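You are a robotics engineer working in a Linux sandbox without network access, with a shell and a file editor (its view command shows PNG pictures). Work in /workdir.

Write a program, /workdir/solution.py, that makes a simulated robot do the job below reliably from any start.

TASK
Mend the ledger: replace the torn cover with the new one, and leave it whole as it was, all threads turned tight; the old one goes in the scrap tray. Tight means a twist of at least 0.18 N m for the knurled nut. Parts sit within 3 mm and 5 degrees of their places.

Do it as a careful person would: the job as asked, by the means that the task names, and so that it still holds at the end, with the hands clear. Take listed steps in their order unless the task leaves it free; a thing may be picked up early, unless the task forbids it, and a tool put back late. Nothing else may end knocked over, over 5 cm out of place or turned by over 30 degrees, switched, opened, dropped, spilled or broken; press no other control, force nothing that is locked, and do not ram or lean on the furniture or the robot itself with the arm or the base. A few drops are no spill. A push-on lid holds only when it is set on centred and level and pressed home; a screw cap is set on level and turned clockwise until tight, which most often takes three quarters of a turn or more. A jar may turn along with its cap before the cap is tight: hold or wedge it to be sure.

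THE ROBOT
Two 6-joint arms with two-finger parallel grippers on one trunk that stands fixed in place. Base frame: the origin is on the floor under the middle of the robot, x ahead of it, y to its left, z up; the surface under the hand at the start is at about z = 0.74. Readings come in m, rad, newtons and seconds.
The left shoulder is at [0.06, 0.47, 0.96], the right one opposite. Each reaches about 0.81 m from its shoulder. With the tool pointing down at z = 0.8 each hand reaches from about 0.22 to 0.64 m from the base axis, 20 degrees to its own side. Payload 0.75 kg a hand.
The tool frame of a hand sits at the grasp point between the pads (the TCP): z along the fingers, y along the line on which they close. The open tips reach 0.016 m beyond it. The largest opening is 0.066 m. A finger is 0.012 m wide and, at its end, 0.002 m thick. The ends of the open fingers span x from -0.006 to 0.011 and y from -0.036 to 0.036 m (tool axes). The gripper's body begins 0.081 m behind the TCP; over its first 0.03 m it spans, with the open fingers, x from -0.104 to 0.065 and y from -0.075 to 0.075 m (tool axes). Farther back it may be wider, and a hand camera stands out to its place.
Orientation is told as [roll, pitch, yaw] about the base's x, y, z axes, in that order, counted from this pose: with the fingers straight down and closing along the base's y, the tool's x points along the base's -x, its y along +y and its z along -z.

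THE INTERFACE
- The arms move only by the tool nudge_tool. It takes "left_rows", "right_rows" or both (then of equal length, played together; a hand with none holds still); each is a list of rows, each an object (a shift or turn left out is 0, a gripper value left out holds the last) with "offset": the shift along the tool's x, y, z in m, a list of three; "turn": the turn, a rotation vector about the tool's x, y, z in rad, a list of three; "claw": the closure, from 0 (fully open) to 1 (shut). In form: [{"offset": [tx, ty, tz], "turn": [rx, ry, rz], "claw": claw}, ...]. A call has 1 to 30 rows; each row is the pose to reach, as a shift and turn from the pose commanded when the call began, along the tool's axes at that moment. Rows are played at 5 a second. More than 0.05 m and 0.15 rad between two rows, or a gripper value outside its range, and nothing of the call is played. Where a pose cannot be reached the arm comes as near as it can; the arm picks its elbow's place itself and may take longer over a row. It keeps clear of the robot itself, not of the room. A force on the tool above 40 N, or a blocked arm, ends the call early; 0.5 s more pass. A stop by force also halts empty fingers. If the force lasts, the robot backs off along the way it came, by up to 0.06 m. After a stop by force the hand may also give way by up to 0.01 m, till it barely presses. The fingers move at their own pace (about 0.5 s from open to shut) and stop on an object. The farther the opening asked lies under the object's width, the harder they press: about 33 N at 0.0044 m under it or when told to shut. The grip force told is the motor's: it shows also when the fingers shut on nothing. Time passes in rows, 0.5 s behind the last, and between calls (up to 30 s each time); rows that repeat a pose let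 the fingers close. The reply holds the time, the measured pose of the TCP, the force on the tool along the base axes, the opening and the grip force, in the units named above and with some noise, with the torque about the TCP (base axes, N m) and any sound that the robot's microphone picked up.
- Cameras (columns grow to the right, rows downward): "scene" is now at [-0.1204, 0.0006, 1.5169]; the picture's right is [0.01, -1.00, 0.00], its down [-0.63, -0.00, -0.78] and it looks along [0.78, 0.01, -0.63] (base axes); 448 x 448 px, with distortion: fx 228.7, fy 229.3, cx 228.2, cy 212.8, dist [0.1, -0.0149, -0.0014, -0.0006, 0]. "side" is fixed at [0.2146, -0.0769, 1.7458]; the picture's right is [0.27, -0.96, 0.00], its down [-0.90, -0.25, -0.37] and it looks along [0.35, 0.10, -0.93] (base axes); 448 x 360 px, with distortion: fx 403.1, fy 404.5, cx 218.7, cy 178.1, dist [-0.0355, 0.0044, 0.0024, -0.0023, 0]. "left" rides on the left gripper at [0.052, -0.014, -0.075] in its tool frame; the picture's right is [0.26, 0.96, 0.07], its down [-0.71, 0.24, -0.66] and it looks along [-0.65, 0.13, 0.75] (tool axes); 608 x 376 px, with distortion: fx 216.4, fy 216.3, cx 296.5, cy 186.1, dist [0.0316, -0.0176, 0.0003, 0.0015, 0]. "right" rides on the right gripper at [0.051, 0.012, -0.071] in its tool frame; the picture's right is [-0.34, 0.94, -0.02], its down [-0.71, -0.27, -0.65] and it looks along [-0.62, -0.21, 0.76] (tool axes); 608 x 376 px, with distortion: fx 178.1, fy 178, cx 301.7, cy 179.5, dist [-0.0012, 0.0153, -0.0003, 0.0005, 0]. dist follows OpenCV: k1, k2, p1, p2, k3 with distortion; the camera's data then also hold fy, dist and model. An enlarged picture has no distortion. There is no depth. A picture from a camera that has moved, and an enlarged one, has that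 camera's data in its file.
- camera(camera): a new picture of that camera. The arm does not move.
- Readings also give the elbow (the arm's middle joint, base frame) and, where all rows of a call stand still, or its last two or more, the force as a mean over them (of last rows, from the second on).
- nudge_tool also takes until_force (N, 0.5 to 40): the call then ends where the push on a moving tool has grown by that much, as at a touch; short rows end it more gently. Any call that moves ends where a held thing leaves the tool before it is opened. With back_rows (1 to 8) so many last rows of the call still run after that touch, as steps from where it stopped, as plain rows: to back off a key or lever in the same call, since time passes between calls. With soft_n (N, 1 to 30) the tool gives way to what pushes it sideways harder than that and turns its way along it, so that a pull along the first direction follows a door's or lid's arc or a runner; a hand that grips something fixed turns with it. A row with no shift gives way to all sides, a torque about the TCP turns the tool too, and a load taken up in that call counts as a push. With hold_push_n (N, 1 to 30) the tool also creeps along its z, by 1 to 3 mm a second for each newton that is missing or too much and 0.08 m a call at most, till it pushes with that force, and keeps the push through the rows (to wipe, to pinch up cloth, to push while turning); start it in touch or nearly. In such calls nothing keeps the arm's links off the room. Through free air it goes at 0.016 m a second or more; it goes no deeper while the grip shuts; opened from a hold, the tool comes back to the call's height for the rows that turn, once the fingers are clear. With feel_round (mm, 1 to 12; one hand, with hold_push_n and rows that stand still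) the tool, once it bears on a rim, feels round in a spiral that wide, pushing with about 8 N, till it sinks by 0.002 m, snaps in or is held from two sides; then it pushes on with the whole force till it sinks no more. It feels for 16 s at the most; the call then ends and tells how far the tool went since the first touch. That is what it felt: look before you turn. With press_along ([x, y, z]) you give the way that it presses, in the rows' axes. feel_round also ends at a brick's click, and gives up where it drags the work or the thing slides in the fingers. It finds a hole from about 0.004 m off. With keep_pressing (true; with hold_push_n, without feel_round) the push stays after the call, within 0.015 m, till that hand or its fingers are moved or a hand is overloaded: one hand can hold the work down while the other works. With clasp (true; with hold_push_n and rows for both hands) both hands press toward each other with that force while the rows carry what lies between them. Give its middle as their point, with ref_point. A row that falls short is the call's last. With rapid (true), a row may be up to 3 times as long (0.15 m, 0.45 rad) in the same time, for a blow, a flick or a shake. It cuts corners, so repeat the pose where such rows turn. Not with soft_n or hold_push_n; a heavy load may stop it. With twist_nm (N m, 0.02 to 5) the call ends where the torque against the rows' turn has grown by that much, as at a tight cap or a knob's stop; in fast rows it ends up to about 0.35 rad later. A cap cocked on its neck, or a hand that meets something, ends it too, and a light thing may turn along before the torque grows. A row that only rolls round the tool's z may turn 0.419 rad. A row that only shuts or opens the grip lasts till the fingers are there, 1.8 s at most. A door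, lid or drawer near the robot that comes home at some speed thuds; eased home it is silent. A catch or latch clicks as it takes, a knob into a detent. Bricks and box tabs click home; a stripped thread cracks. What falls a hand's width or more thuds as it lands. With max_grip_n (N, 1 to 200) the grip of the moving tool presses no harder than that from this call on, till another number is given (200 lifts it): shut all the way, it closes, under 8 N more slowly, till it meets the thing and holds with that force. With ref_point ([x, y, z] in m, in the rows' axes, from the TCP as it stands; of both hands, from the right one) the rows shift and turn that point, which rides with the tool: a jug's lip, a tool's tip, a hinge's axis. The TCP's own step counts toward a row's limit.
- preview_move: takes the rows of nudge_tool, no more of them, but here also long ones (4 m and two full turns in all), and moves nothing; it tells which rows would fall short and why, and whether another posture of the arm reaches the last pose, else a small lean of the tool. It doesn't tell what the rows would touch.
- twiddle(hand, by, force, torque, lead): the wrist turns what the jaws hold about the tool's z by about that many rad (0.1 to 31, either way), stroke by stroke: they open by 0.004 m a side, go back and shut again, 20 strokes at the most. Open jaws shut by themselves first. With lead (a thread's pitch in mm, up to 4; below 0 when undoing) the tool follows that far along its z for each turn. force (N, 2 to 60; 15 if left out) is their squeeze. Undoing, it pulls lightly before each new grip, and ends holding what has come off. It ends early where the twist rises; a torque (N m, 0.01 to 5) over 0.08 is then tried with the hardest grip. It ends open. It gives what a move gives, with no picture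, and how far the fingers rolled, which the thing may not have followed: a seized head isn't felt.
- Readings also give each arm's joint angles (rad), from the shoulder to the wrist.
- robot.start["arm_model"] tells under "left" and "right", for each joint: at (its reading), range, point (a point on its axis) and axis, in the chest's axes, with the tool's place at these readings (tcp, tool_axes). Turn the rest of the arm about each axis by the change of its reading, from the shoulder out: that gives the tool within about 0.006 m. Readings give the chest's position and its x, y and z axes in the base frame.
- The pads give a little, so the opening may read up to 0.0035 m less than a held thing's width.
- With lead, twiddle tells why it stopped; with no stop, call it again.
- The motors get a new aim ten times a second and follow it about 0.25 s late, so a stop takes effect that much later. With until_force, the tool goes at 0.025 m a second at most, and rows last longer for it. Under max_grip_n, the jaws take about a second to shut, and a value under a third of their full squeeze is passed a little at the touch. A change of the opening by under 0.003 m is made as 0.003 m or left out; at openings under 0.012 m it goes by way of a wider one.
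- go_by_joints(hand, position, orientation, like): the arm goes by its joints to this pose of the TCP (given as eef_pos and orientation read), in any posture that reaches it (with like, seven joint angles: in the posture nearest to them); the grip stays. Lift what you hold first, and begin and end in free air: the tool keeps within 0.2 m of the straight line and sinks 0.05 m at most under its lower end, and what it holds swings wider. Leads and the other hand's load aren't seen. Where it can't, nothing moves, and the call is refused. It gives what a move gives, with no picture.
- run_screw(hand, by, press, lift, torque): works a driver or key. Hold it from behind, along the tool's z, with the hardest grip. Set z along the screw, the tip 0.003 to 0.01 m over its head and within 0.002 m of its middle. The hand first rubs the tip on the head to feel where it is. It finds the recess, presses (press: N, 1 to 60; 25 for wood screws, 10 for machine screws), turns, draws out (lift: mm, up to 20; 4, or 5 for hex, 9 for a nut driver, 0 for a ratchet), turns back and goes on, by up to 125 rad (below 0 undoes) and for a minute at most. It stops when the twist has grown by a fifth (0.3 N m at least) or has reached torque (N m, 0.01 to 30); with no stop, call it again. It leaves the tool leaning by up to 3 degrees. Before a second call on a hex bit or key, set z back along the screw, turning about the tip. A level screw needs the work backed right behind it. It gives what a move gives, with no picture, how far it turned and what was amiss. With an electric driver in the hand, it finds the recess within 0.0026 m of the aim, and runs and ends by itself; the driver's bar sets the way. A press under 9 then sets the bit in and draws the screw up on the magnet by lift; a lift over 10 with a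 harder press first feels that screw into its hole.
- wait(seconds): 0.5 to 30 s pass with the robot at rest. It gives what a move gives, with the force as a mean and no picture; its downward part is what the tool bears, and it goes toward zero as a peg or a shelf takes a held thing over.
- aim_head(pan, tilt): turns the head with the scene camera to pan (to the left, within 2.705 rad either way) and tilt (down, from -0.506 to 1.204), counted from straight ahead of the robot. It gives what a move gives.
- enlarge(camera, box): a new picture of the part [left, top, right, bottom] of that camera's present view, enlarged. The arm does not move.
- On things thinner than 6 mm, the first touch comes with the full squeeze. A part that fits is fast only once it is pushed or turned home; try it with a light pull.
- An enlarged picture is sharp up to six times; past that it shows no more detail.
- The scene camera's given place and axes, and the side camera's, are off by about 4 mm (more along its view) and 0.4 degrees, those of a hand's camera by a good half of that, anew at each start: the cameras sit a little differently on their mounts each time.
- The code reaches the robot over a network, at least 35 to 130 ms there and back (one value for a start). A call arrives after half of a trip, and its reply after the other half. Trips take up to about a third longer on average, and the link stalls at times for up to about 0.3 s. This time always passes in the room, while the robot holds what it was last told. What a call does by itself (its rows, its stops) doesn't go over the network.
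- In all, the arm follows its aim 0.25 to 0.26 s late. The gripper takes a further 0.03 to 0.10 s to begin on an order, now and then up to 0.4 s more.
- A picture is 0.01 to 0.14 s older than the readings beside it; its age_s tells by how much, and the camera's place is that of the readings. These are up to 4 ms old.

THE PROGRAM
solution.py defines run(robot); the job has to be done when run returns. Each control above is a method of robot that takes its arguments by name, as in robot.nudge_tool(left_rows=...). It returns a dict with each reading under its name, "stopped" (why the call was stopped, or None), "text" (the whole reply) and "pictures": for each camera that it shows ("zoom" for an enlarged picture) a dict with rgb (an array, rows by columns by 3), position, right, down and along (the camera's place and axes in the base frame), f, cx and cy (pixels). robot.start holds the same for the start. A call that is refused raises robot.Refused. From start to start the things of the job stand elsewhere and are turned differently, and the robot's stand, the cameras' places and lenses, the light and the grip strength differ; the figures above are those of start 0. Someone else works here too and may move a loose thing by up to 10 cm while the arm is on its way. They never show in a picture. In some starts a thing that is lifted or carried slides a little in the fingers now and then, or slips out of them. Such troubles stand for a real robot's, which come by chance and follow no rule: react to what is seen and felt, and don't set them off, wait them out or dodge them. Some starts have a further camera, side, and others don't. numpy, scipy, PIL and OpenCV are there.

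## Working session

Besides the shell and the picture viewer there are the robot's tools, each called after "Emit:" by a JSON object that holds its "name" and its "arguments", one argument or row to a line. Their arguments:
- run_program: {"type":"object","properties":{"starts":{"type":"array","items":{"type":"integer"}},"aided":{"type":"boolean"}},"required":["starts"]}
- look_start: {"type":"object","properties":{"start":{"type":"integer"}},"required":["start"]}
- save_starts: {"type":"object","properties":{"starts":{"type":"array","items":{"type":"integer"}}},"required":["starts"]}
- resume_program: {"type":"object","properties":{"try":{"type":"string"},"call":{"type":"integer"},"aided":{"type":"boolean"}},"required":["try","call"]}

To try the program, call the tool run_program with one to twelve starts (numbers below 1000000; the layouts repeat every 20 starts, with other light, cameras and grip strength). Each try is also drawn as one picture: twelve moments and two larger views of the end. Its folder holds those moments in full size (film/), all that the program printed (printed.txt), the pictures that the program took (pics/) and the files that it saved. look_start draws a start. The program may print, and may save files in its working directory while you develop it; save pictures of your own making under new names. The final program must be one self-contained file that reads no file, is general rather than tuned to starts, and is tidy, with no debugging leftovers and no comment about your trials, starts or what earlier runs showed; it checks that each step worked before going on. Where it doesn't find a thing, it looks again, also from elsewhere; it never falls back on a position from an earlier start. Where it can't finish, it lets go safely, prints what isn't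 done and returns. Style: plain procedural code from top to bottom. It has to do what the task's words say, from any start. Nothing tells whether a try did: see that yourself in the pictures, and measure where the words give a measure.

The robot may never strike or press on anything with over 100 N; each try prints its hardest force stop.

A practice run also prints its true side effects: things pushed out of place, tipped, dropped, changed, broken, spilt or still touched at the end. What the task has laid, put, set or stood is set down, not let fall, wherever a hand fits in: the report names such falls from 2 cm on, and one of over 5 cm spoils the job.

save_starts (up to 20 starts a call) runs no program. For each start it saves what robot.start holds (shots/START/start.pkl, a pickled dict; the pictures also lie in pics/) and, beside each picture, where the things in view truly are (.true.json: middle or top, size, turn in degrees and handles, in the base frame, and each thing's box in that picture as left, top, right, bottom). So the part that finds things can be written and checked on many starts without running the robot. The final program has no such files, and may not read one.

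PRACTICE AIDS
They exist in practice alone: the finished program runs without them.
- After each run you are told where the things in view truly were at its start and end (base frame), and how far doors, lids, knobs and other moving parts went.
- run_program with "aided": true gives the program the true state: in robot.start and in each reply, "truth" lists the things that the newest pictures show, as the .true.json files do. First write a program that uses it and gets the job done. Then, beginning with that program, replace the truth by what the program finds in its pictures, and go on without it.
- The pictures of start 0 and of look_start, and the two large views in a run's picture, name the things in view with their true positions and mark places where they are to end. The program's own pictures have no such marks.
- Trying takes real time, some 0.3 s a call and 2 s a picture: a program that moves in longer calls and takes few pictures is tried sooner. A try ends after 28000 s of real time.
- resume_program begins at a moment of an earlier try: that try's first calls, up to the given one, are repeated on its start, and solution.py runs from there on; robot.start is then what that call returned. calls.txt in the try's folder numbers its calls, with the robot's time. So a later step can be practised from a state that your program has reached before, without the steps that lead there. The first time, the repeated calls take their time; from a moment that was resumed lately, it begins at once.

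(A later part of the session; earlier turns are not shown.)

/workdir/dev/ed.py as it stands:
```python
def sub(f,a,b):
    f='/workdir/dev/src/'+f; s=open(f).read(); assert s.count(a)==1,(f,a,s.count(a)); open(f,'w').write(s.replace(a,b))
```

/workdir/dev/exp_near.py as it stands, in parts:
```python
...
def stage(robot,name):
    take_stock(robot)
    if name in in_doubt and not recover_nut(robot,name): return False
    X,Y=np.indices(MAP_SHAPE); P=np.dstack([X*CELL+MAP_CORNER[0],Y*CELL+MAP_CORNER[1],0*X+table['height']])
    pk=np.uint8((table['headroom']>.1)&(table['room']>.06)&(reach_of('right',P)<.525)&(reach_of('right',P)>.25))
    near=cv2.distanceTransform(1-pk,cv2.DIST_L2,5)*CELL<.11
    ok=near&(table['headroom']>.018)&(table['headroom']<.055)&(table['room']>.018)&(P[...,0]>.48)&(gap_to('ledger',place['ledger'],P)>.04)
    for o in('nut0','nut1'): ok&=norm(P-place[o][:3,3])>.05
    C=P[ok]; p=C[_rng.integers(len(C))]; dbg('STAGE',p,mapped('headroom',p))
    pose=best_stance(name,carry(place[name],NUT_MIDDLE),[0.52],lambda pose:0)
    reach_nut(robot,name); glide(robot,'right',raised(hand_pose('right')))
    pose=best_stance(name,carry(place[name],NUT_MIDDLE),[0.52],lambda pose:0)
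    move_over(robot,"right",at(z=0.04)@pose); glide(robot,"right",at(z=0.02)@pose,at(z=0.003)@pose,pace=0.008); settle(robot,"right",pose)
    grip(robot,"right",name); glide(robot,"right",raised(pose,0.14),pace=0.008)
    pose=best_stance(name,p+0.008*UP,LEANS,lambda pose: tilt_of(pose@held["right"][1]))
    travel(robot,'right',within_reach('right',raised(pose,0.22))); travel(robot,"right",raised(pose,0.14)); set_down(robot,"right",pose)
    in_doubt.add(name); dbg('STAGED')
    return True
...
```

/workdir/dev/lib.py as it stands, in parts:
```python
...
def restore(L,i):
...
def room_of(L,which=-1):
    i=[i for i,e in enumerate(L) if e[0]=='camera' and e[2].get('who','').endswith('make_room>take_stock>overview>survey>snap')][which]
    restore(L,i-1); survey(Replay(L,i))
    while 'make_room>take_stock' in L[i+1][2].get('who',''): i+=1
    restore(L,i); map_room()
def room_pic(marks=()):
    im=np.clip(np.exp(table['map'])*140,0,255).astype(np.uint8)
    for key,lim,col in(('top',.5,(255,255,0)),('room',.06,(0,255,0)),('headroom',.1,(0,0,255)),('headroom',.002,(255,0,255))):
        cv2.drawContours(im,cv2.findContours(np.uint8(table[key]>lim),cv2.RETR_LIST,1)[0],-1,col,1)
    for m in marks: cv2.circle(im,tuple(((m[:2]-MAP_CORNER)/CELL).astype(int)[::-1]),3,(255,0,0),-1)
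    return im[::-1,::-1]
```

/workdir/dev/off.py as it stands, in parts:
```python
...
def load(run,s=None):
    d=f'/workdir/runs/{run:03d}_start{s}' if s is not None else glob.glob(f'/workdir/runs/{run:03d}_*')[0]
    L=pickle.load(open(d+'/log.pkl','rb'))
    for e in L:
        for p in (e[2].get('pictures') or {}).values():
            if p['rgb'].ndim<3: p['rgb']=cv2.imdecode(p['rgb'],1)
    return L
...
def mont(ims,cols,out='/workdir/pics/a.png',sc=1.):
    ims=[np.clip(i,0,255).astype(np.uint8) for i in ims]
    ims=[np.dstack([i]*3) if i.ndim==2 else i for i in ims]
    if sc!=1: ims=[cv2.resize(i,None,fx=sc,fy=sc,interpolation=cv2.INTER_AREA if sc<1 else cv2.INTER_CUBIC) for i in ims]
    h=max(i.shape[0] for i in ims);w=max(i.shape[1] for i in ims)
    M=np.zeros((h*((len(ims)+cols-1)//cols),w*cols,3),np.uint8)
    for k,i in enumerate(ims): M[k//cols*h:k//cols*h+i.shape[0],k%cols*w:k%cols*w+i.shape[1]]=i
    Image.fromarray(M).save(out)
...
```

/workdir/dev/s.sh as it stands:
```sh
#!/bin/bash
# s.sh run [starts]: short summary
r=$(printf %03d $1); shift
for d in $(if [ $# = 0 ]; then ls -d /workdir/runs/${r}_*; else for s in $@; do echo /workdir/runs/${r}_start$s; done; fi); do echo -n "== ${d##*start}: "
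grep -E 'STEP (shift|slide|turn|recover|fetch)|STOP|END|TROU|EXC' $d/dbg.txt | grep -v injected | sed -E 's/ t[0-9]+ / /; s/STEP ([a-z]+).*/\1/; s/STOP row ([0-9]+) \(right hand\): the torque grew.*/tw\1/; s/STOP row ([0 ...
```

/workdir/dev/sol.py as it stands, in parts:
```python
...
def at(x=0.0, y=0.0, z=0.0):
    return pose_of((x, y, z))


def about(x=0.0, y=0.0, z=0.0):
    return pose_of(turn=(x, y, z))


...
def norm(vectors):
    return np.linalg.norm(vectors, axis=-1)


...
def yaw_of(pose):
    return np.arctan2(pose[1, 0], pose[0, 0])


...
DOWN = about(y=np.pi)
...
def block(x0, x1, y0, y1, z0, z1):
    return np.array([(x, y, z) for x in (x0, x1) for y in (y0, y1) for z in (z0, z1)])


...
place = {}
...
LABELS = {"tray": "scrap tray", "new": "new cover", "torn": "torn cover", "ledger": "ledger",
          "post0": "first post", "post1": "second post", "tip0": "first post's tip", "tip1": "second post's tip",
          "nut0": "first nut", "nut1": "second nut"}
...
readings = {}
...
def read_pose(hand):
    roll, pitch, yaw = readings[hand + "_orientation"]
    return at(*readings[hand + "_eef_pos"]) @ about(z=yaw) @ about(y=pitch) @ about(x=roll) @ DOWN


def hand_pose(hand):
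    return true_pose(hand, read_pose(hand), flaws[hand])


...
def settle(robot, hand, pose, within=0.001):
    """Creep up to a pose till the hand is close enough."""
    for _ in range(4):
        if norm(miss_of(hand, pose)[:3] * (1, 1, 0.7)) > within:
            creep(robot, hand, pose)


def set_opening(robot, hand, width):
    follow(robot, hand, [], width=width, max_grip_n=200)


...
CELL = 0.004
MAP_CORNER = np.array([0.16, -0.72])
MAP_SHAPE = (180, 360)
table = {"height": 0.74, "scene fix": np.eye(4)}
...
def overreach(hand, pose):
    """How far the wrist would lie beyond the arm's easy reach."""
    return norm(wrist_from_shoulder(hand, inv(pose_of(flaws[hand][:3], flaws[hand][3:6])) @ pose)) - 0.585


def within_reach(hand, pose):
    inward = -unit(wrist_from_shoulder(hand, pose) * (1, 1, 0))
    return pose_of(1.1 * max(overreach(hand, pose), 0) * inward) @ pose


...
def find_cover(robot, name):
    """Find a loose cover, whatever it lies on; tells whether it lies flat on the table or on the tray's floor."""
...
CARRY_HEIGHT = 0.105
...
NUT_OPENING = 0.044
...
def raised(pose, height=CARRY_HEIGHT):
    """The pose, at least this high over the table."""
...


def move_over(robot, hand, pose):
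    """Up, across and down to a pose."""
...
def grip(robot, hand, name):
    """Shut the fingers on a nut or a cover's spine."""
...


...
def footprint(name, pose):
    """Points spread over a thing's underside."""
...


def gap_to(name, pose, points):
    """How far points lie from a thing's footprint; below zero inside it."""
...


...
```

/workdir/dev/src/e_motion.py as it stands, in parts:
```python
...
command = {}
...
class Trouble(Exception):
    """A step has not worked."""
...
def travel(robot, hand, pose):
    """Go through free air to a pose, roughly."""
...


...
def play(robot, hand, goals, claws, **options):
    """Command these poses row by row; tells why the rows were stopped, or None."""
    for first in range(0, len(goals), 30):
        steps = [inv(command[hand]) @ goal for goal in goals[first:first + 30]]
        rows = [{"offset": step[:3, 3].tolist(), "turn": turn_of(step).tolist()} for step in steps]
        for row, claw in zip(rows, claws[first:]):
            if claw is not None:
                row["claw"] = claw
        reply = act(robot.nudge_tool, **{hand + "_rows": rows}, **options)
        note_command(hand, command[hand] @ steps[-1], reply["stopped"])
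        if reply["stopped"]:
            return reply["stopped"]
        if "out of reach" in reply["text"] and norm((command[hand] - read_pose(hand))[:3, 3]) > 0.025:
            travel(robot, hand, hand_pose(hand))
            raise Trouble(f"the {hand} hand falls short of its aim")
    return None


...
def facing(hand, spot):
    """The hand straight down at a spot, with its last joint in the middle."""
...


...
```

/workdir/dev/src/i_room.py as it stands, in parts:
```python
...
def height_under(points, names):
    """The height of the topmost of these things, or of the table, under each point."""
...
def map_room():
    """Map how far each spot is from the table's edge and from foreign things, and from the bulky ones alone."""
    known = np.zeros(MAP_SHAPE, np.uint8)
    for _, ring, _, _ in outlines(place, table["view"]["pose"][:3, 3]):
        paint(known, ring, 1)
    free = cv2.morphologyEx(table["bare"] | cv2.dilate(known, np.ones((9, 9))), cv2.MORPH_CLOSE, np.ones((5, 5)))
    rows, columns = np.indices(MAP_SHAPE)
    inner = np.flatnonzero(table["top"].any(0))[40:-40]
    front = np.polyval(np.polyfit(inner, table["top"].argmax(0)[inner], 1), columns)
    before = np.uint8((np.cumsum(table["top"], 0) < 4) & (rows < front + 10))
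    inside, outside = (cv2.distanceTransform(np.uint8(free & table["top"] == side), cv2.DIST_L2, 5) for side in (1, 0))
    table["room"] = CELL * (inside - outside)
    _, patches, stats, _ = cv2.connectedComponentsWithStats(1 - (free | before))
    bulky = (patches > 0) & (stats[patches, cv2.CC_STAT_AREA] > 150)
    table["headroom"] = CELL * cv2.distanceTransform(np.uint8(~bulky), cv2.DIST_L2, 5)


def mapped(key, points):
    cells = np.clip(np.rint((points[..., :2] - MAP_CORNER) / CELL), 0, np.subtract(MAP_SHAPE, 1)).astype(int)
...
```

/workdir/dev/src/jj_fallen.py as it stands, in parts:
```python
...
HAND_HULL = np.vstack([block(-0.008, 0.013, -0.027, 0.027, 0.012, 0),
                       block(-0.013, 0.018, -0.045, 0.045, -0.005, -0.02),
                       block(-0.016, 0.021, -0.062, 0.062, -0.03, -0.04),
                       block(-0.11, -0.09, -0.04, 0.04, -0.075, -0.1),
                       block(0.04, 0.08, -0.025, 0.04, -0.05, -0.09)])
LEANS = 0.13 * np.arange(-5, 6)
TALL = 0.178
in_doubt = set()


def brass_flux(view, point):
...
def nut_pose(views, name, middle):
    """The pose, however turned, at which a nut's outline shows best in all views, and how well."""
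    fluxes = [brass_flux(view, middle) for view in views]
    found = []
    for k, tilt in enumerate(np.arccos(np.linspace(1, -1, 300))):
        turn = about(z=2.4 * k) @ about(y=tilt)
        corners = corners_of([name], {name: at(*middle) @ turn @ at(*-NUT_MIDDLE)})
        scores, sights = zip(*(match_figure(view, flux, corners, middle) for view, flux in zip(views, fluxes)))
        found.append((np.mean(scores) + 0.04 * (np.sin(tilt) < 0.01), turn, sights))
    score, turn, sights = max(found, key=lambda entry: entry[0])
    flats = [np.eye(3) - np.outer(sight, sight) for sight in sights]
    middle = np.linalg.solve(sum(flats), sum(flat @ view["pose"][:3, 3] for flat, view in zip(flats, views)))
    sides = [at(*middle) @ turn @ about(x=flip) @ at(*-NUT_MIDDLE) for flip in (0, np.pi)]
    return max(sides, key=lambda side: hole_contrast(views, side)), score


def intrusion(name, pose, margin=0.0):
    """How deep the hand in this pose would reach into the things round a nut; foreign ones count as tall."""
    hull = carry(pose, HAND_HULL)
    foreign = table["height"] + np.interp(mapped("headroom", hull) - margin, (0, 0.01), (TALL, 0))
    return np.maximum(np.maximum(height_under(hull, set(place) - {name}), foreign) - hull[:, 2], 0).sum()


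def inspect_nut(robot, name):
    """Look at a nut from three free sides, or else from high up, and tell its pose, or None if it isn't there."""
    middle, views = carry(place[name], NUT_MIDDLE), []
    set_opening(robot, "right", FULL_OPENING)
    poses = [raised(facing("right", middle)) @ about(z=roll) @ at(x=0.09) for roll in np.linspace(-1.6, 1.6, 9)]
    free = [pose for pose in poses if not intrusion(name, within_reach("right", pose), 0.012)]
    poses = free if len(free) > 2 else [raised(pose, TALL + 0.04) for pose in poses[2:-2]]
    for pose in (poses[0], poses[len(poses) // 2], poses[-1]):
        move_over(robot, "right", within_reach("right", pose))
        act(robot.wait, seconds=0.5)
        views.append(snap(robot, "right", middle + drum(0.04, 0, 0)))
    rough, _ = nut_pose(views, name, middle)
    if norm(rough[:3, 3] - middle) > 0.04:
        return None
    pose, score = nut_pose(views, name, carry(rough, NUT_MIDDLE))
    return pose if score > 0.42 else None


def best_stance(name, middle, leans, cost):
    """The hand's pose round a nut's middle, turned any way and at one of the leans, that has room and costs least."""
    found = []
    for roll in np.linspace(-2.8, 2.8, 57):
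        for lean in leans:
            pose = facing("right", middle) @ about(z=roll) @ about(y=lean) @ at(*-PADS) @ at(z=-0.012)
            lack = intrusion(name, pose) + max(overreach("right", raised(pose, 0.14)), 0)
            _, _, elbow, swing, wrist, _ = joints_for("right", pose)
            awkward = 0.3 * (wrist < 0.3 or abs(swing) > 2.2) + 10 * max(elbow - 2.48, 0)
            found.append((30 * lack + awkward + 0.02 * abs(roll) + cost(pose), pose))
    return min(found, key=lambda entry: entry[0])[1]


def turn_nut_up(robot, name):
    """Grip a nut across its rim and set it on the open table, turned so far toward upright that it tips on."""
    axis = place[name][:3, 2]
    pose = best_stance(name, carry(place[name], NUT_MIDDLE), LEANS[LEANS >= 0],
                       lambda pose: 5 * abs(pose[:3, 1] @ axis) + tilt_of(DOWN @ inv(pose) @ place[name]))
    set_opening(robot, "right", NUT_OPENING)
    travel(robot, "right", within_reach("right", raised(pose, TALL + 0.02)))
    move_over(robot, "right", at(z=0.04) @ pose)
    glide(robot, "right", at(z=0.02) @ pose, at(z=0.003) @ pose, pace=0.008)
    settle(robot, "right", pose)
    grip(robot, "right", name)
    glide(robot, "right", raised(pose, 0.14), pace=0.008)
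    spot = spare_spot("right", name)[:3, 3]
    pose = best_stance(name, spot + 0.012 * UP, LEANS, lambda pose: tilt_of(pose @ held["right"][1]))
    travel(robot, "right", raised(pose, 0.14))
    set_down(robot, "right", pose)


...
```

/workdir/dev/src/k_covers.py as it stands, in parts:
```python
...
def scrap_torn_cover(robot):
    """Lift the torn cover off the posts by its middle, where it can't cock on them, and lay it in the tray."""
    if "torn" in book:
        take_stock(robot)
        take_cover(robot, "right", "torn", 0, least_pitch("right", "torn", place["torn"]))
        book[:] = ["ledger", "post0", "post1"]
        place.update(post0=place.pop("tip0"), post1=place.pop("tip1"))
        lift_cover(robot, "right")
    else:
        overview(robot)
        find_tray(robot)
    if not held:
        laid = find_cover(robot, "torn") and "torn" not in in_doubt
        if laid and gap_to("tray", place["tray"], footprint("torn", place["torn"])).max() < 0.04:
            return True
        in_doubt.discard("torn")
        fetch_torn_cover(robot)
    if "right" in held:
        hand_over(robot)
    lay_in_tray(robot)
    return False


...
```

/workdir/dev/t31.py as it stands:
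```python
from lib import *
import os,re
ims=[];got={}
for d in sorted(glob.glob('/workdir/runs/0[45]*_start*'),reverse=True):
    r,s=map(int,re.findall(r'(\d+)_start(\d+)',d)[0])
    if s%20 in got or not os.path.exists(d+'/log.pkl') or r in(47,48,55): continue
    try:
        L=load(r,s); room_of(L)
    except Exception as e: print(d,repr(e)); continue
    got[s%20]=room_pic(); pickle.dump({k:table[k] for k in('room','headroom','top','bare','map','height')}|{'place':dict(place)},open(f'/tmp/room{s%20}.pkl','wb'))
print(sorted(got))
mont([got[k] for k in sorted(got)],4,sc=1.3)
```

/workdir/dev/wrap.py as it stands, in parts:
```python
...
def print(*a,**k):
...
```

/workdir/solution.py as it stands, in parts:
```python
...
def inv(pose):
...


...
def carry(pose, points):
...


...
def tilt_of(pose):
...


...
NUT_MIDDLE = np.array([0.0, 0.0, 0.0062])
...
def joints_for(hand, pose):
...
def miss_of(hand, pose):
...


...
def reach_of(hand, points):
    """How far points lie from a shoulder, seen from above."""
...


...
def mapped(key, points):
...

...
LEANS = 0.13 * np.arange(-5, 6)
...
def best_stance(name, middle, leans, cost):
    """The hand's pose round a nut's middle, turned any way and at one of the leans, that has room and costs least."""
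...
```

```bash
cd /workdir/dev; python - <<'E'
from ed import sub
sub('e_motion.py','''        if "out of reach" in reply["text"] and norm((command[hand] - read_pose(hand))[:3, 3]) > 0.025:
            travel(robot, hand, hand_pose(hand))
            raise Trouble(f"the {hand} hand falls short of its aim")
''','''        if "out of reach" in reply["text"]:
            short = norm((command[hand] - read_pose(hand))[:3, 3])
            travel(robot, hand, hand_pose(hand))
            if short > 0.025:
                raise Trouble(f"the {hand} hand falls short of its aim")
''')
sub('jj_fallen.py','''        found.append((np.mean(scores) + 0.04 * (np.sin(tilt) < 0.01), turn, sights))
    score, turn, sights = max(found, key=lambda entry: entry[0])
    flats = [np.eye(3) - np.outer(sight, sight) for sight in sights]
''','''        found.append((np.mean(scores) + 0.04 * (np.sin(tilt) < 0.01), turn, scores, sights))
    score, turn, scores, sights = max(found, key=lambda entry: entry[0])
    weights = np.interp(scores, (0.25, 0.5), (0.001, 1))
    flats = [weight * (np.eye(3) - np.outer(sight, sight)) for weight, sight in zip(weights, sights)]
''')
sub('jj_fallen.py','''def inspect_nut(robot, name):''','''def viewpoint(middle, bearing, height):
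    """The right hand's pose, within reach, from which its camera looks at a point from one side."""
    spot = within_reach("right", raised(facing("right", middle), height) @ about(z=bearing) @ at(x=0.09))[:3, 3]
    return at(*spot) @ about(z=np.arctan2(*(middle - spot)[1::-1])) @ DOWN


def inspect_nut(robot, name):''')
sub('jj_fallen.py','''    poses = [raised(facing("right", middle)) @ about(z=roll) @ at(x=0.09) for roll in np.linspace(-1.6, 1.6, 9)]
    free = [pose for pose in poses if not intrusion(name, within_reach("right", pose), 0.012)]
    poses = free if len(free) > 2 else [raised(pose, TALL + 0.04) for pose in poses[2:-2]]
    for pose in (poses[0], poses[len(poses) // 2], poses[-1]):
        move_over(robot, "right", within_reach("right", pose))
''','''    poses = [viewpoint(middle, bearing, CARRY_HEIGHT) for bearing in np.linspace(-1.6, 1.6, 9)]
    poses = [pose for pose in poses if not intrusion(name, pose, 0.012)]
    if len(poses) < 3:
        poses = [viewpoint(middle, bearing, TALL + 0.04) for bearing in (-1, 0, 1)]
    for pose in (poses[0], poses[len(poses) // 2], poses[-1]):
        move_over(robot, "right", pose)
''')
sub('k_covers.py','''        laid = find_cover(robot, "torn") and "torn" not in in_doubt
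        if laid and gap_to("tray", place["tray"], footprint("torn", place["torn"])).max() < 0.04:
            return True
''','''        leeway = 0.04 if find_cover(robot, "torn") else 0.003
        if "torn" not in in_doubt and gap_to("tray", place["tray"], footprint("torn", place["torn"])).max() < leeway:
            return True
''')
E
cat > t35.py <<'E'
from lib import *
readings['right_joint angles']=[0,0,0,1,0,1,0]
# reach of the viewpoints and of the high waypoint, for far nuts
for r in (.3,.5,.58,.64,.7):
    m=np.array([.06+r,-.47,.746])
    print(r,[(round(overreach('right',viewpoint(m,b,h)),3),round(norm((viewpoint(m,b,h)[:3,3]-m)[:2]),2),round(yaw_of(viewpoint(m,b,h)@DOWN),2)) for b,h in((0,.105),(1.6,.105),(1,.218))])
L=load(60,10); restore(L,393); print(gap_to("tray", place["tray"], footprint("torn", place["torn"])).max())
E
python t35.py | sed 's/np.float64//g'
sed -i 's/^_rng=.*/_rng=np.random.default_rng(7)/; s/    C=P\[ok\]; p=/    ok2=ok\&(P[...,1]>-.36); C=P[ok2 if ok2.any() and _rng.random()<.75 else ok]; p=/' exp_near.py; python mk.py exp_near.py
```

```text
0.3 [((-0.359), (0.09), (0.0)), ((-0.258), (0.09), (-1.6)), ((-0.256), (0.09), (-1.0))]
0.5 [((-0.166), (0.09), (0.0)), ((-0.067), (0.09), (-1.6)), ((-0.086), (0.09), (-1.0))]
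0.58 [((-0.088), (0.09), (0.0)), ((-0.001), (0.09), (-1.47)), ((-0.013), (0.09), (-1.0))]
0.64 [((-0.029), (0.09), (0.0)), ((-0.006), (0.11), (-0.83)), ((-0.002), (0.12), (-0.63))]
0.7 [((-0.003), (0.12), (0.0)), ((-0.012), (0.16), (-0.48)), ((-0.004), (0.17), (-0.38))]
-0.010518611282035448
```

Emit:
{"name": "run_program", "arguments": {
  "starts": [6,13,18,30],
  "aided": true
}}

```text
start 6: the program ran to its end; ended at 1757 s after 1241 calls; force stops 0; side effects: none; picture: runs/061_start6/film.png
truly, at the start (base frame, m): back board middle [0.437, -0.03, 0.778], turned -74.0 degrees; page section middle [0.438, -0.032, 0.758], turned -74.0 degrees; page section middle [0.438, -0.032, 0.767], turned -74.0 degrees; page section middle [0.438, -0.031, 0.776], turned -74.0 degrees; new cover middle [0.434, -0.175, 0.755], turned -75.0 degrees; knurled nut middle [0.395, -0.107, 0.807], turned -34.0 degrees; knurled nut middle [0.514, -0.073, 0.806], turned 74.0 degrees; torn cover middle [0.437, -0.03, 0.789], turned -74.0 degrees; scrap tray top [0.567, 0.321, 0.751], turned -100.0 degrees; scrap tray middle [0.567, 0.321, 0.764], turned -100.0 degrees
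truly, at the end (base frame, m): back board middle [0.425, -0.057, 0.776], turned -86.0 degrees; page section middle [0.424, -0.058, 0.756], turned -86.0 degrees; page section middle [0.424, -0.058, 0.765], turned -86.0 degrees; page section middle [0.424, -0.058, 0.774], turned -86.0 degrees; new cover middle [0.425, -0.056, 0.786], turned -86.0 degrees; knurled nut middle [0.368, -0.124, 0.802], turned -109.0 degrees; knurled nut middle [0.612, -0.156, 0.755], turned 118.0 degrees; torn cover middle [0.559, 0.319, 0.759], turned 81.0 degrees; scrap tray top [0.567, 0.321, 0.751], turned -100.0 degrees; guide card middle [0.445, 0.643, 0.804], turned -95.0 degrees; guide card middle [0.448, 0.682, 0.804], turned -95.0 degrees; partition middle [0.527, -0.61, 0.829], turned -95.0 degrees; grooved shelf middle [0.352, -0.702, 0.768], turned -102.0 degrees; guide card middle [0.451, 0.721, 0.804], turned -95.0 degrees; partition middle [0.572, -0.615, 0.829], turned -95.0 degrees; guide card middle [0.455, 0.759, 0.804], turned -95.0 degrees
Not done: recover, stage, recover, stage, recover, stage, recover, screwing the second nut tight, retightening the first nut, retightening the second nut, putting the ledger back in its place

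start 13: the program ran to its end; ended at 2064 s after 1512 calls; force stops 0; side effects: none; picture: runs/061_start13/film.png
truly, at the start (base frame, m): back board middle [0.421, -0.034, 0.772], turned -76.0 degrees; page section middle [0.422, -0.035, 0.752], turned -76.0 degrees; page section middle [0.422, -0.035, 0.761], turned -76.0 degrees; page section middle [0.422, -0.035, 0.77], turned -76.0 degrees; new cover middle [0.56, -0.306, 0.752], turned -76.0 degrees; knurled nut middle [0.376, -0.11, 0.798], turned -76.0 degrees; knurled nut middle [0.497, -0.081, 0.799], turned 78.0 degrees; torn cover middle [0.421, -0.034, 0.783], turned -76.0 degrees; scrap tray top [0.407, 0.254, 0.747], turned -88.0 degrees; scrap tray middle [0.407, 0.254, 0.76], turned -88.0 degrees; leaflet middle [0.73, 0.048, 0.873], turned -87.0 degrees
truly, at the end (base frame, m): back board middle [0.423, -0.036, 0.772], turned -76.0 degrees; page section middle [0.424, -0.037, 0.752], turned -76.0 degrees; page section middle [0.424, -0.037, 0.761], turned -76.0 degrees; page section middle [0.424, -0.037, 0.77], turned -76.0 degrees; new cover middle [0.424, -0.035, 0.783], turned -76.0 degrees; knurled nut middle [0.377, -0.112, 0.798], turned 160.0 degrees; knurled nut middle [0.499, -0.083, 0.798], turned -176.0 degrees; torn cover middle [0.408, 0.249, 0.755], turned 92.0 degrees; scrap tray top [0.407, 0.253, 0.747], turned -88.0 degrees; guide card middle [0.289, 0.517, 0.793], turned -115.0 degrees; guide card middle [0.304, 0.547, 0.793], turned -115.0 degrees; guide card middle [0.318, 0.577, 0.793], turned -115.0 degrees; guide card middle [0.332, 0.607, 0.793], turned -115.0 degrees; guide card middle [0.346, 0.638, 0.793], turned -115.0 degrees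; guide stand middle [0.332, 0.608, 0.756], turned -115.0 degrees; guide card middle [0.36, 0.668, 0.793], turned -115.0 degrees

start 18: the program ran to its end; ended at 2696 s after 1824 calls; force stops 0; side effects: none; picture: runs/061_start18/film.png
truly, at the start (base frame, m): back board middle [0.478, -0.204, 0.763], turned -116.0 degrees; page section middle [0.477, -0.206, 0.744], turned -116.0 degrees; page section middle [0.477, -0.205, 0.753], turned -116.0 degrees; page section middle [0.477, -0.205, 0.762], turned -116.0 degrees; new cover middle [0.51, -0.333, 0.74], turned -120.0 degrees; knurled nut middle [0.395, -0.233, 0.792], turned -116.0 degrees; knurled nut middle [0.507, -0.286, 0.793], turned 131.0 degrees; torn cover middle [0.478, -0.203, 0.774], turned -116.0 degrees; scrap tray top [0.465, 0.159, 0.736], turned -119.0 degrees; scrap tray middle [0.465, 0.159, 0.749], turned -119.0 degrees; partition middle [0.474, -0.743, 0.815], turned -96.0 degrees
truly, at the end (base frame, m): back board middle [0.466, -0.209, 0.76], turned -119.0 degrees; page section middle [0.466, -0.21, 0.74], turned -119.0 degrees; page section middle [0.466, -0.21, 0.749], turned -119.0 degrees; page section middle [0.466, -0.21, 0.758], turned -119.0 degrees; new cover middle [0.466, -0.209, 0.771], turned -119.0 degrees; knurled nut middle [0.382, -0.234, 0.786], turned 167.0 degrees; knurled nut middle [0.637, -0.336, 0.739], turned -99.0 degrees; torn cover middle [0.466, 0.157, 0.744], turned 61.0 degrees; scrap tray top [0.465, 0.159, 0.736], turned -119.0 degrees; guide card middle [0.402, 0.512, 0.787], turned -96.0 degrees; guide card middle [0.406, 0.549, 0.787], turned -96.0 degrees; guide card middle [0.409, 0.586, 0.787], turned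 -96.0 degrees; guide card middle [0.413, 0.624, 0.787], turned -96.0 degrees; guide card middle [0.417, 0.661, 0.787], turned -96.0 degrees; guide stand middle [0.413, 0.625, 0.745], turned -96.0 degrees; guide card middle [0.42, 0.698, 0.787], turned -96.0 degrees
Not done: recover, screwing the second nut tight, retightening the first nut, retightening the second nut, putting the ledger back in its place

start 30: the program ran to its end; ended at 1685 s after 1253 calls; force stops 0; side effects: none; picture: runs/061_start30/film.png
truly, at the start (base frame, m): back board middle [0.497, -0.111, 0.767], turned -98.0 degrees; page section middle [0.497, -0.112, 0.748], turned -98.0 degrees; page section middle [0.497, -0.112, 0.757], turned -98.0 degrees; page section middle [0.497, -0.112, 0.765], turned -98.0 degrees; new cover middle [0.476, -0.186, 0.744], turned -111.0 degrees; knurled nut middle [0.429, -0.163, 0.793], turned 135.0 degrees; knurled nut middle [0.548, -0.179, 0.794], turned 121.0 degrees; torn cover middle [0.497, -0.111, 0.777], turned -98.0 degrees; scrap tray top [0.547, 0.135, 0.74], turned 172.0 degrees; scrap tray middle [0.547, 0.135, 0.755], turned 172.0 degrees; partition middle [0.619, -0.55, 0.82], turned -87.0 degrees; partition middle [0.666, -0.547, 0.82], turned -87.0 degrees
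truly, at the end (base frame, m): back board middle [0.5, -0.112, 0.763], turned -99.0 degrees; page section middle [0.5, -0.113, 0.744], turned -98.0 degrees; page section middle [0.5, -0.113, 0.753], turned -98.0 degrees; page section middle [0.5, -0.113, 0.761], turned -98.0 degrees; new cover middle [0.501, -0.113, 0.773], turned -98.0 degrees; knurled nut middle [0.432, -0.163, 0.788], turned -82.0 degrees; knurled nut middle [0.551, -0.181, 0.788], turned -23.0 degrees; torn cover middle [0.54, 0.145, 0.748], turned -8.0 degrees; scrap tray top [0.547, 0.136, 0.74], turned 171.0 degrees; guide card middle [0.357, 0.678, 0.79], turned -87.0 degrees; guide card middle [0.355, 0.714, 0.79], turned -87.0 degrees; guide card middle [0.353, 0.751, 0.79], turned -87.0 degrees; grooved shelf middle [0.464, -0.637, 0.755], turned -87.0 degrees; guide card middle [0.351, 0.788, 0.79], turned -87.0 degrees; partition middle [0.619, -0.55, 0.82], turned -87.0 degrees; guide stand middle [0.35, 0.789, 0.749], turned -87.0 degrees
```

```bash
cd /workdir/dev; ./s.sh 61; grep -hE 'STAGE ' ../runs/061_*/dbg.txt | cut -c1-80
```

```text
== 13: 90 shift|101 lost10|101 T:shift_ledger>glide>note_command|114 shift|655 recover|669 turn|676 T:turn_nut_up>grip>check_grip|688 recover|702 turn|732 recover|791 recover|842 recover|897 recover|947 recover|961 turn|987 recover|1044 recover|1057 turn|1083 recover|1140 recover|1153 turn|1182 recover|1478 shift|1507 END real 2198 cpu 152|
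== 18: 98 slide|698 recover|713 turn|736 recover|750 turn|773 recover|828 recover|842 turn|868 recover|927 recover|941 turn|968 recover|1029 recover|1081 recover|1134 recover|1187 recover|1238 recover|1253 turn|1263 T:turn_nut_up>grip>check_grip|1275 recover|1290 turn|1300 T:turn_nut_up>grip>check_grip|1312 recover|1327 turn|1337 T:turn_nut_up>grip>check_grip|1349 recover|1363 turn|1373 T:turn_nut_up>grip>check_grip|1385 recover|1400 turn|1410 T:turn_nut_up>grip>check_grip|1422 recover|1436 turn|1446 T:turn_nut_up>grip>check_grip|1458 recover|1472 turn|1482 T:turn_nut_up>grip>check_grip|1494 recover|1507 turn|1517 T:turn_nut_up>grip>check_grip|1531 recover|1546 turn|1556 T:turn_nut_up>grip>check_grip|1568 recover|1582 turn|1592 T:turn_nut_up>grip>check_grip|1604 recover|1619 turn|1629 T:turn_nut_up>grip>check_grip|1641 recover|1656 turn|1666 T:turn_nut_up>grip>check_grip|1678 recover|1692 turn|1702 T:turn_nut_up>grip>check_grip|1714 recover|1728 turn|1738 T:turn_nut_up>grip>check_grip|1750 recover|1763 turn|1773 T:turn_nut_up>grip>check_grip|1785 recover|1798 turn|1808 T:turn_nut_up>grip>check_grip|1819 END real 2917 cpu 300|
== 30: 90 slide|114 shift|631 recover|645 turn|668 recover|725 recover|740 turn|766 recover|825 recover|840 turn|863 recover|923 recover|938 turn|964 recover|1226 shift|1253 END real 1859 cpu 136|
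== 6: 90 slide|113 shift|669 recover|682 turn|692 T:turn_nut_up>grip>check_grip|704 recover|718 turn|728 T:turn_nut_up>grip>check_grip|740 recover|753 turn|763 T:turn_nut_up>grip>check_grip|775 recover|789 turn|799 T:turn_nut_up>grip>check_grip|811 recover|824 turn|834 T:turn_nut_up>grip>check_grip|846 recover|859 turn|869 T:turn_nut_up>grip>check_grip|882 recover|896 turn|906 T:turn_nut_up>grip>check_grip|918 recover|933 turn|943 T:turn_nut_up>grip>check_grip|955 recover|968 turn|978 T:turn_nut_up>grip>check_grip|990 recover|1004 turn|1014 T:turn_nut_up>grip>check_grip|1026 recover|1039 turn|1049 T:turn_nut_up>grip>check_grip|1061 recover|1074 turn|1084 T:turn_nut_up>grip>check_grip|1096 recover|1110 turn|1120 T:turn_nut_up>grip>check_grip|1132 recover|1146 turn|1156 T:turn_nut_up>grip>check_grip|1168 recover|1183 turn|1193 T:turn_nut_up>grip>check_grip|1206 recover|1220 turn|1230 T:turn_nut_up>grip>check_grip|1241 END real 2281 cpu 177|
623 t856 STAGE [ 0.616  -0.168   0.7413] 0.0343628
755 t1042 STAGE [ 0.644  -0.584   0.7413] 0.028
805 t1110 STAGE [ 0.596  -0.168   0.7413] 0.054362796
857 t1185 STAGE [ 0.548  -0.624   0.7413] 0.0255752
911 t1259 STAGE [ 0.612  -0.196   0.7413] 0.053587597
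1009 t1395 STAGE [ 0.628  -0.208   0.7413] 0.051175196
1105 t1525 STAGE [ 0.624  -0.192   0.7413] 0.042387597
666 t950 STAGE [ 0.644  -0.332   0.7363] 0.028
796 t1142 STAGE [ 0.656  -0.38    0.7363] 0.0343752
892 t1276 STAGE [ 0.62   -0.296   0.7363] 0.052787602
992 t1422 STAGE [ 0.568  -0.632   0.7363] 0.047987595
1044 t1497 STAGE [ 0.636  -0.256   0.7363] 0.041575197
1095 t1573 STAGE [ 0.648  -0.284   0.7363] 0.028
1149 t1653 STAGE [ 0.648  -0.312   0.7363] 0.024
1202 t1731 STAGE [ 0.632  -0.332   0.7363] 0.040000003
597 t823 STAGE [ 0.652  -0.42    0.7353] 0.044000003
690 t947 STAGE [ 0.588  -0.432   0.7353] 0.0375752
789 t1076 STAGE [ 0.6    -0.424   0.7353] 0.044000003
886 t1204 STAGE [ 0.644  -0.444   0.7353] 0.020000001
633 t871 STAGE [ 0.62   -0.16    0.7395] 0.032
```

```bash
cd /workdir/dev; python v.py 61 6 682 693 | cut -c1-150; python v.py 61 18 1253 1264 | cut -c1-150; grep -h POSE ../runs/061_start6/dbg.txt | head -4;  grep -h '^1253.*POSE' ../runs/061_start18/dbg.txt; cat > t36.py <<'E'
from lib import *
for s,i in((6,691),(18,1262),(13,675)):
    L=load(61,s); room_of(L); restore(L,i); H=hand_pose('right'); m=carry(place['nut1'],NUT_MIDDLE); axis=place['nut1'][:3,2]
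    st=best_stance('nut1',m,LEANS[LEANS>=0],lambda pose: 5*abs(pose[:3,1]@axis)+tilt_of(DOWN@inv(pose)@place['nut1']))
    print(s,m,mapped('headroom',m),reach_of('right',m),'stance',st[:3,3],joints_for('right',st),'lean',tilt_of(st@DOWN),'x',st[:3,0],'intr',intrusion('nut1',st),overreach('right',raised(st,.14)),'miss',miss_of('right',st))
E
python t36.py
```

```text
    682 TRUE back [413 -67 776 -89   0] new  [413 -66 786 -89   0] knur [ 352 -132  802    0    0] knur [ 612 -156  755    0    0] torn [559 319 759  
683 turn_nut_up>set_opening r [ 526.5 -122.6  842.7] F [-8 -6 -2] Mz -0.01 w 44.1 
684 turn_nut_up>travel r [ 616.6 -158.8  927.4] F [ 4  4 -3] Mz -0.11 w 44.1 
685 move_over>travel r [ 618.6 -157.1  879.1] F [2 1 3] Mz 0.02 w 44.1 
686 move_over>glide r [ 614.4 -159.6  790.6] F [-3 -3  3] Mz 0.01 w 44.1 
687 turn_nut_up>glide r [ 620.2 -153.6  774.5] F [-14 -11  21] Mz 1.03 w 44.1 
688 settle>creep r [ 621.5 -152.3  775.1] F [-12 -10  21] Mz 1.0 w 44.1 
689 settle>creep r [ 621.  -154.   774.5] F [-7 -6 21] Mz 0.75 w 44.1 
690 settle>creep r [ 621.5 -153.2  773.8] F [-9 -8 19] Mz 0.56 w 44.1 
691 settle>creep r [ 621.2 -153.4  772.7] F [-9 -7 17] Mz 0.59 w 44.1 
692 grip>set_opening r [ 621.  -153.3  772.8] F [4 4 1] Mz 0.19 w 0.0 
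693 let_go>set_opening l [ 279.6  515.9 1036.4] F [-2  0 -1] Mz 0.0 w 47.5 
    1253 TRUE back [ 467 -207  760 -118    0] new  [ 467 -207  771 -118    0] knur [ 383 -233  786    0    0] knur [ 637 -336  739    0    0] torn [46
1254 turn_nut_up>set_opening r [ 594.2 -255.2  842.7] F [15  6  1] Mz 0.03 w 44.0 
1255 turn_nut_up>travel r [ 625.1 -331.2  927. ] F [ 9  4 -3] Mz -0.06 w 44.0 
1256 move_over>travel r [ 627.3 -330.6  875.6] F [3 0 4] Mz 0.01 w 44.0 
1257 move_over>glide r [ 622.4 -330.6  791. ] F [2 0 3] Mz 0.0 w 44.0 
1258 turn_nut_up>glide r [ 632.3 -323.1  773.4] F [-9 -4 20] Mz 0.08 w 44.0 
1259 settle>creep r [ 631.6 -323.9  772.4] F [-4 -2 19] Mz -0.35 w 44.0 
1260 settle>creep r [ 631.5 -323.6  771. ] F [-8 -4 19] Mz -0.08 w 44.0 
1261 settle>creep r [ 631.1 -324.4  770.6] F [-4 -2 20] Mz -0.27 w 44.0 
1262 settle>creep r [ 630.9 -324.3  769.4] F [-1  0 18] Mz -0.49 w 44.0 
1263 grip>set_opening r [ 630.8 -324.3  769.3] F [3 1 1] Mz 0.11 w 0.0 
1264 let_go>set_opening l [ 279.3  516.1 1038.2] F [ 0 -2  0] Mz 0.07 w 47.3 
682 t934 POSE nut1 [ 0.6253 -0.1582  0.7456] 0 0.84 true [ 0.612 -0.156  0.755] 0
682 t934 POSE nut1 [ 0.6254 -0.1582  0.7455] 0 0.85 true [ 0.612 -0.156  0.755] 0
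718 t987 POSE nut1 [ 0.6256 -0.1582  0.7455] 0 0.83 true [ 0.612 -0.156  0.755] 0
718 t987 POSE nut1 [ 0.6256 -0.1582  0.7455] 0 0.85 true [ 0.612 -0.156  0.755] 0
1253 t1804 POSE nut1 [ 0.6328 -0.3317  0.7433] 0 0.83 true [ 0.637 -0.336  0.739] 0
1253 t1804 POSE nut1 [ 0.6327 -0.3317  0.7434] 0 0.82 true [ 0.637 -0.336  0.739] 0
6 [ 0.6254 -0.1582  0.7455] 0.028 0.6339349041739104 stance [ 0.6161 -0.1569  0.7534] [ 0.647   1.0293  1.0698 -0.7364  0.6902 -1.8599] lean 0.6499999999999999 x [ 0.7886 -0.1092  0.6052] intr 0.12825717963533312 -0.0423290214595764 miss [-0.0051 -0.0035 -0.0193 -0.0162  0.0081  0.0029]
18 [ 0.6327 -0.3317  0.7434] 0.040000003 0.5931620732759728 stance [ 0.6241 -0.328   0.7514] [ 0.3964  0.8637  1.4335 -0.943   0.5669 -1.5936] lean 0.6499999999999999 x [ 0.7318 -0.3134  0.6052] intr 0.0478937736561148 -0.08532889500228225 miss [-0.0068 -0.0037 -0.018   0.0155 -0.0052  0.0067]
13 [ 0.6172 -0.1652  0.7476] 0.0335752 0.6378954718783868 stance [ 0.6079 -0.1667  0.7555] [ 0.5855  0.9179  1.2982 -0.688   0.4054 -2.1475] lean 0.6499999999999999 x [0.7861 0.126  0.6052] intr 0.0003689683947081246 -0.061209485634141414 miss [-0.0006 -0.0003 -0.0001  0.0058  0.009   0.0004]
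```

```bash
cd /workdir/dev; python v.py 61 13 669 677 | cut -c1-170; grep -hE '^(669|702).*POSE' ../runs/061_start13/dbg.txt; python - <<'E'
from lib import *
for s,i in((6,688),(18,1259)):
    L=load(61,s); r=L[i][2]; F=np.array(r['right_ft_force']); M=np.array(r['right_moment']); print(s,F,M,'nearest point of the force line',np.array(r['right_eef_pos'])+np.cross(F,M)/(F@F))
E
```

```text
    669 TRUE back [394 -59 772 -91   0] new  [395 -59 783 -91   0] knur [ 330 -121  798    0    0] knur [ 612 -161  751    0    0] torn [408 249 755  92   0] scra [407 25
670 turn_nut_up>set_opening r [ 515.6 -132.9  842.5] F [-9 -6 -2] Mz 0.07 w 43.4 
671 turn_nut_up>travel r [ 606.  -162.9  930.3] F [14 10  0] Mz -0.13 w 43.4 
672 move_over>travel r [ 607.1 -162.6  881. ] F [1 2 4] Mz 0.01 w 43.4 
673 move_over>glide r [ 605.5 -166.1  795.4] F [1 1 3] Mz -0.06 w 43.4 
    673 TRUE knur [ 598 -112  751    0    0]
674 turn_nut_up>glide r [ 607.2 -165.4  759.9] F [-8 -6  5] Mz -0.06 w 43.4 
675 settle>creep r [ 608.4 -166.4  755.6] F [-2 -3  5] Mz -0.04 w 43.4 
676 grip>set_opening r [ 608.6 -166.6  756.2] F [-4 -4  1] Mz -0.02 w 0.0 
677 let_go>set_opening l [ 279.7  516.2 1036.6] F [0 3 0] Mz -0.08 w 46.7 
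669 t916 POSE nut1 [ 0.6172 -0.1652  0.7476] 0 0.8 true [ 0.612 -0.161  0.751] 0
669 t916 POSE nut1 [ 0.6172 -0.1652  0.7476] 0 0.8 true [ 0.612 -0.161  0.751] 0
702 t962 POSE nut1 [ 0.6035 -0.1159  0.7474] 0 0.77 true [ 0.598 -0.112  0.751] 0
702 t962 POSE nut1 [ 0.6034 -0.1158  0.7473] 0 0.79 true [ 0.598 -0.112  0.751] 0
6 [-11.5  -9.6  21. ] [0.74 2.67 1.  ] nearest point of the force line [ 0.5102 -0.119   0.7462]
18 [-4.4 -2.1 19. ] [ 0.9   2.46 -0.35] nearest point of the force line [ 0.5169 -0.2855  0.7449]
```

```bash
cd /workdir/dev; python - <<'E'
from ed import sub
sub('i_room.py','''    inside, outside = (cv2.distanceTransform(np.uint8(free & table["top"] == side), cv2.DIST_L2, 5) for side in (1, 0))
    table["room"] = CELL * (inside - outside)
    _, patches, stats, _ = cv2.connectedComponentsWithStats(1 - (free | before))
    bulky = (patches > 0) & (stats[patches, cv2.CC_STAT_AREA] > 150)
    table["headroom"] = CELL * cv2.distanceTransform(np.uint8(~bulky), cv2.DIST_L2, 5)
''','''    _, patches, stats, _ = cv2.connectedComponentsWithStats(1 - (free | before))
    bulky = (patches > 0) & (stats[patches, cv2.CC_STAT_AREA] > 150)
    for key, clear in (("room", free & table["top"]), ("headroom", ~bulky)):
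        inside, outside = (cv2.distanceTransform(np.uint8(clear == side), cv2.DIST_L2, 5) for side in (1, 0))
        table[key] = CELL * (inside - outside)
''')
sub('jj_fallen.py','''                       block(-0.11, -0.09, -0.04, 0.04, -0.075, -0.1),
''','''                       block(-0.11, -0.09, -0.04, 0.04, -0.075, -0.1),
                       block(-0.11, -0.08, -0.013, 0.013, -0.075, -0.1),
''')
sub('jj_fallen.py','''    """How deep the hand in this pose would reach into the things round a nut; foreign ones count as tall."""
    hull = carry(pose, HAND_HULL)
    foreign = table["height"] + np.interp(mapped("headroom", hull) - margin, (0, 0.01), (TALL, 0))
    return np.maximum(np.maximum(height_under(hull, set(place) - {name}), foreign) - hull[:, 2], 0).sum()
''','''    """How far the hand in this pose would reach into the known things, or over foreign ones that may be tall."""
    hull = carry(pose, HAND_HULL)
    known = height_under(hull, set(place) - {name}) - hull[:, 2]
    foreign = margin - mapped("headroom", hull[hull[:, 2] < table["height"] + TALL])
    return np.maximum(np.r_[known, 0.1 * foreign], 0).sum()
''')
sub('jj_fallen.py','def intrusion(name, pose, margin=0.0):','def intrusion(name, pose, margin):')
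sub('jj_fallen.py','intrusion(name, pose, 0.012)]','intrusion(name, pose, 0.022)]')
sub('jj_fallen.py','intrusion(name, pose) +','intrusion(name, pose, 0.01) +')
sub('jj_fallen.py','''in_doubt = set()
''','''in_doubt = set()
failed_stances = []
''')
sub('jj_fallen.py','''            found.append((30 * lack + awkward + 0.02 * abs(roll) + cost(pose), pose))
''','''            failures = sum(np.linalg.norm((pose - old) * (1, 1, 1, 20)) < 0.45 for old in failed_stances)
            found.append((100 * lack + awkward + failures + 0.02 * abs(roll) + cost(pose), pose))
''')
sub('jj_fallen.py','''    set_opening(robot, "right", NUT_OPENING)
    travel(''','''    failed_stances.append(pose)
    set_opening(robot, "right", NUT_OPENING)
    travel(''')
sub('jj_fallen.py','''    settle(robot, "right", pose)
    grip(robot, "right", name)
''','''    if miss_of("right", pose)[2] < -0.012:
        raise Trouble(f"the hand can't get down to the {LABELS[name]}")
    settle(robot, "right", pose)
    grip(robot, "right", name)
    failed_stances.clear()
''')
E
sed -i "s/intrusion('nut1',st)/intrusion('nut1',st,0.01),intrusion('nut1',st,-1)/; s/,'miss',miss_of('right',st)//" t36.py; python t36.py
cat > t32.py <<'E'
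from lib import *
readings['right_joint angles']=[0,0,0,1,0,1,0]
rng=np.random.default_rng(int(sys.argv[1]) if len(sys.argv)>1 else 0)
ims=[]
for k in (2,4,6,8,10,18,3,13):
    R=pickle.load(open(f'/tmp/room{k}.pkl','rb')); place.clear(); place.update(R.pop('place')); table.update(R)
    place['new']=place.pop('torn')
    X,Y=np.indices(MAP_SHAPE); P=np.dstack([X*CELL+MAP_CORNER[0],Y*CELL+MAP_CORNER[1],0*X+table['height']])
    park=np.uint8((table['headroom']>.1)&(table['room']>.06)&(reach_of('right',P)<.525)&(reach_of('right',P)>.25))
    near=cv2.distanceTransform(1-park,cv2.DIST_L2,5)*CELL<.11
    ok=near&(table['headroom']>.018)&(table['headroom']<.04)&(table['room']>.018)&(P[...,0]>.5)&(gap_to('ledger',place['ledger'],P)>.03)
    for j in range(3):
        ok2=ok&(P[...,1]>-.36); C=P[ok2 if ok2.any() and j else ok]; p=C[rng.integers(len(C))]
        place['nut1']=at(*p); middle=carry(place['nut1'],NUT_MIDDLE)
        poses = [viewpoint(middle,b,.105) for b in np.linspace(-1.6, 1.6, 9)]
        free = [pose for pose in poses if not intrusion('nut1', pose, 0.022)]
        st=best_stance('nut1',middle,LEANS[LEANS>=0],lambda pose: 5*abs(pose[2,1])+tilt_of(DOWN@inv(pose)@place['nut1']))
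        im=cv2.resize(room_pic()[::-1,::-1],None,fx=3,fy=3,interpolation=cv2.INTER_CUBIC)
        px=lambda q:(((q[...,:2]-MAP_CORNER)/CELL+.5)*3).astype(np.int32)[...,::-1]
        cv2.circle(im,tuple(px(p)),10,(255,200,0),-1)
        for f in free: cv2.circle(im,tuple(px(f[:3,3])),4,(255,0,0),-1)
        for b in carry(st,HAND_HULL).reshape(-1,8,3): cv2.polylines(im,[cv2.convexHull(px(b).copy())],True,(0,255,255),1)
        u,v=px(p); im=np.pad(im,((200,200),(200,200),(0,0)))[v+70:v+330,u+70:u+330][::-1,::-1].copy()
        cv2.putText(im,f"{k} lean {tilt_of(st@DOWN):.2f} known {intrusion('nut1',st,-1):.3f}",(4,250),0,.5,(255,255,255))
        ims.append(im)
mont(ims,6)
E
python t31.py; python t32.py
```

```text
6 [ 0.6254 -0.1582  0.7455] 0.028 0.6339349041739104 stance [ 0.6184 -0.1573  0.7556] [ 0.5895  1.1279  0.7633 -0.3102  0.9754 -2.2751] lean 0.3900000000000002 x [ 0.9162 -0.1269  0.3802] intr 0.01398059283660702 0.003183072370167128 -0.004241798409504338
18 [ 0.6327 -0.3317  0.7434] 0.040000003 0.5931620732759728 stance [ 0.6258 -0.3362  0.7525] [0.1632 0.8238 1.4514 0.5002 0.4313 2.3153] lean 0.52 x [0.7266 0.4745 0.4969] intr 0.0023212399319163524 0.0 -0.08411613433488063
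13 [ 0.6172 -0.1652  0.7476] 0.0335752 0.6378954718783868 stance [ 0.609  -0.1666  0.7567] [ 0.5679  0.9502  1.1675 -0.3735  0.5722 -2.4635] lean 0.52 x [0.8569 0.1373 0.4969] intr 0.001560000004246831 0.0 -0.038383471466951424
[0, 1, 2, 3, 4, 5, 6, 7, 8, 9, 10, 11, 12, 13, 14, 15, 16, 17, 18, 19]
```

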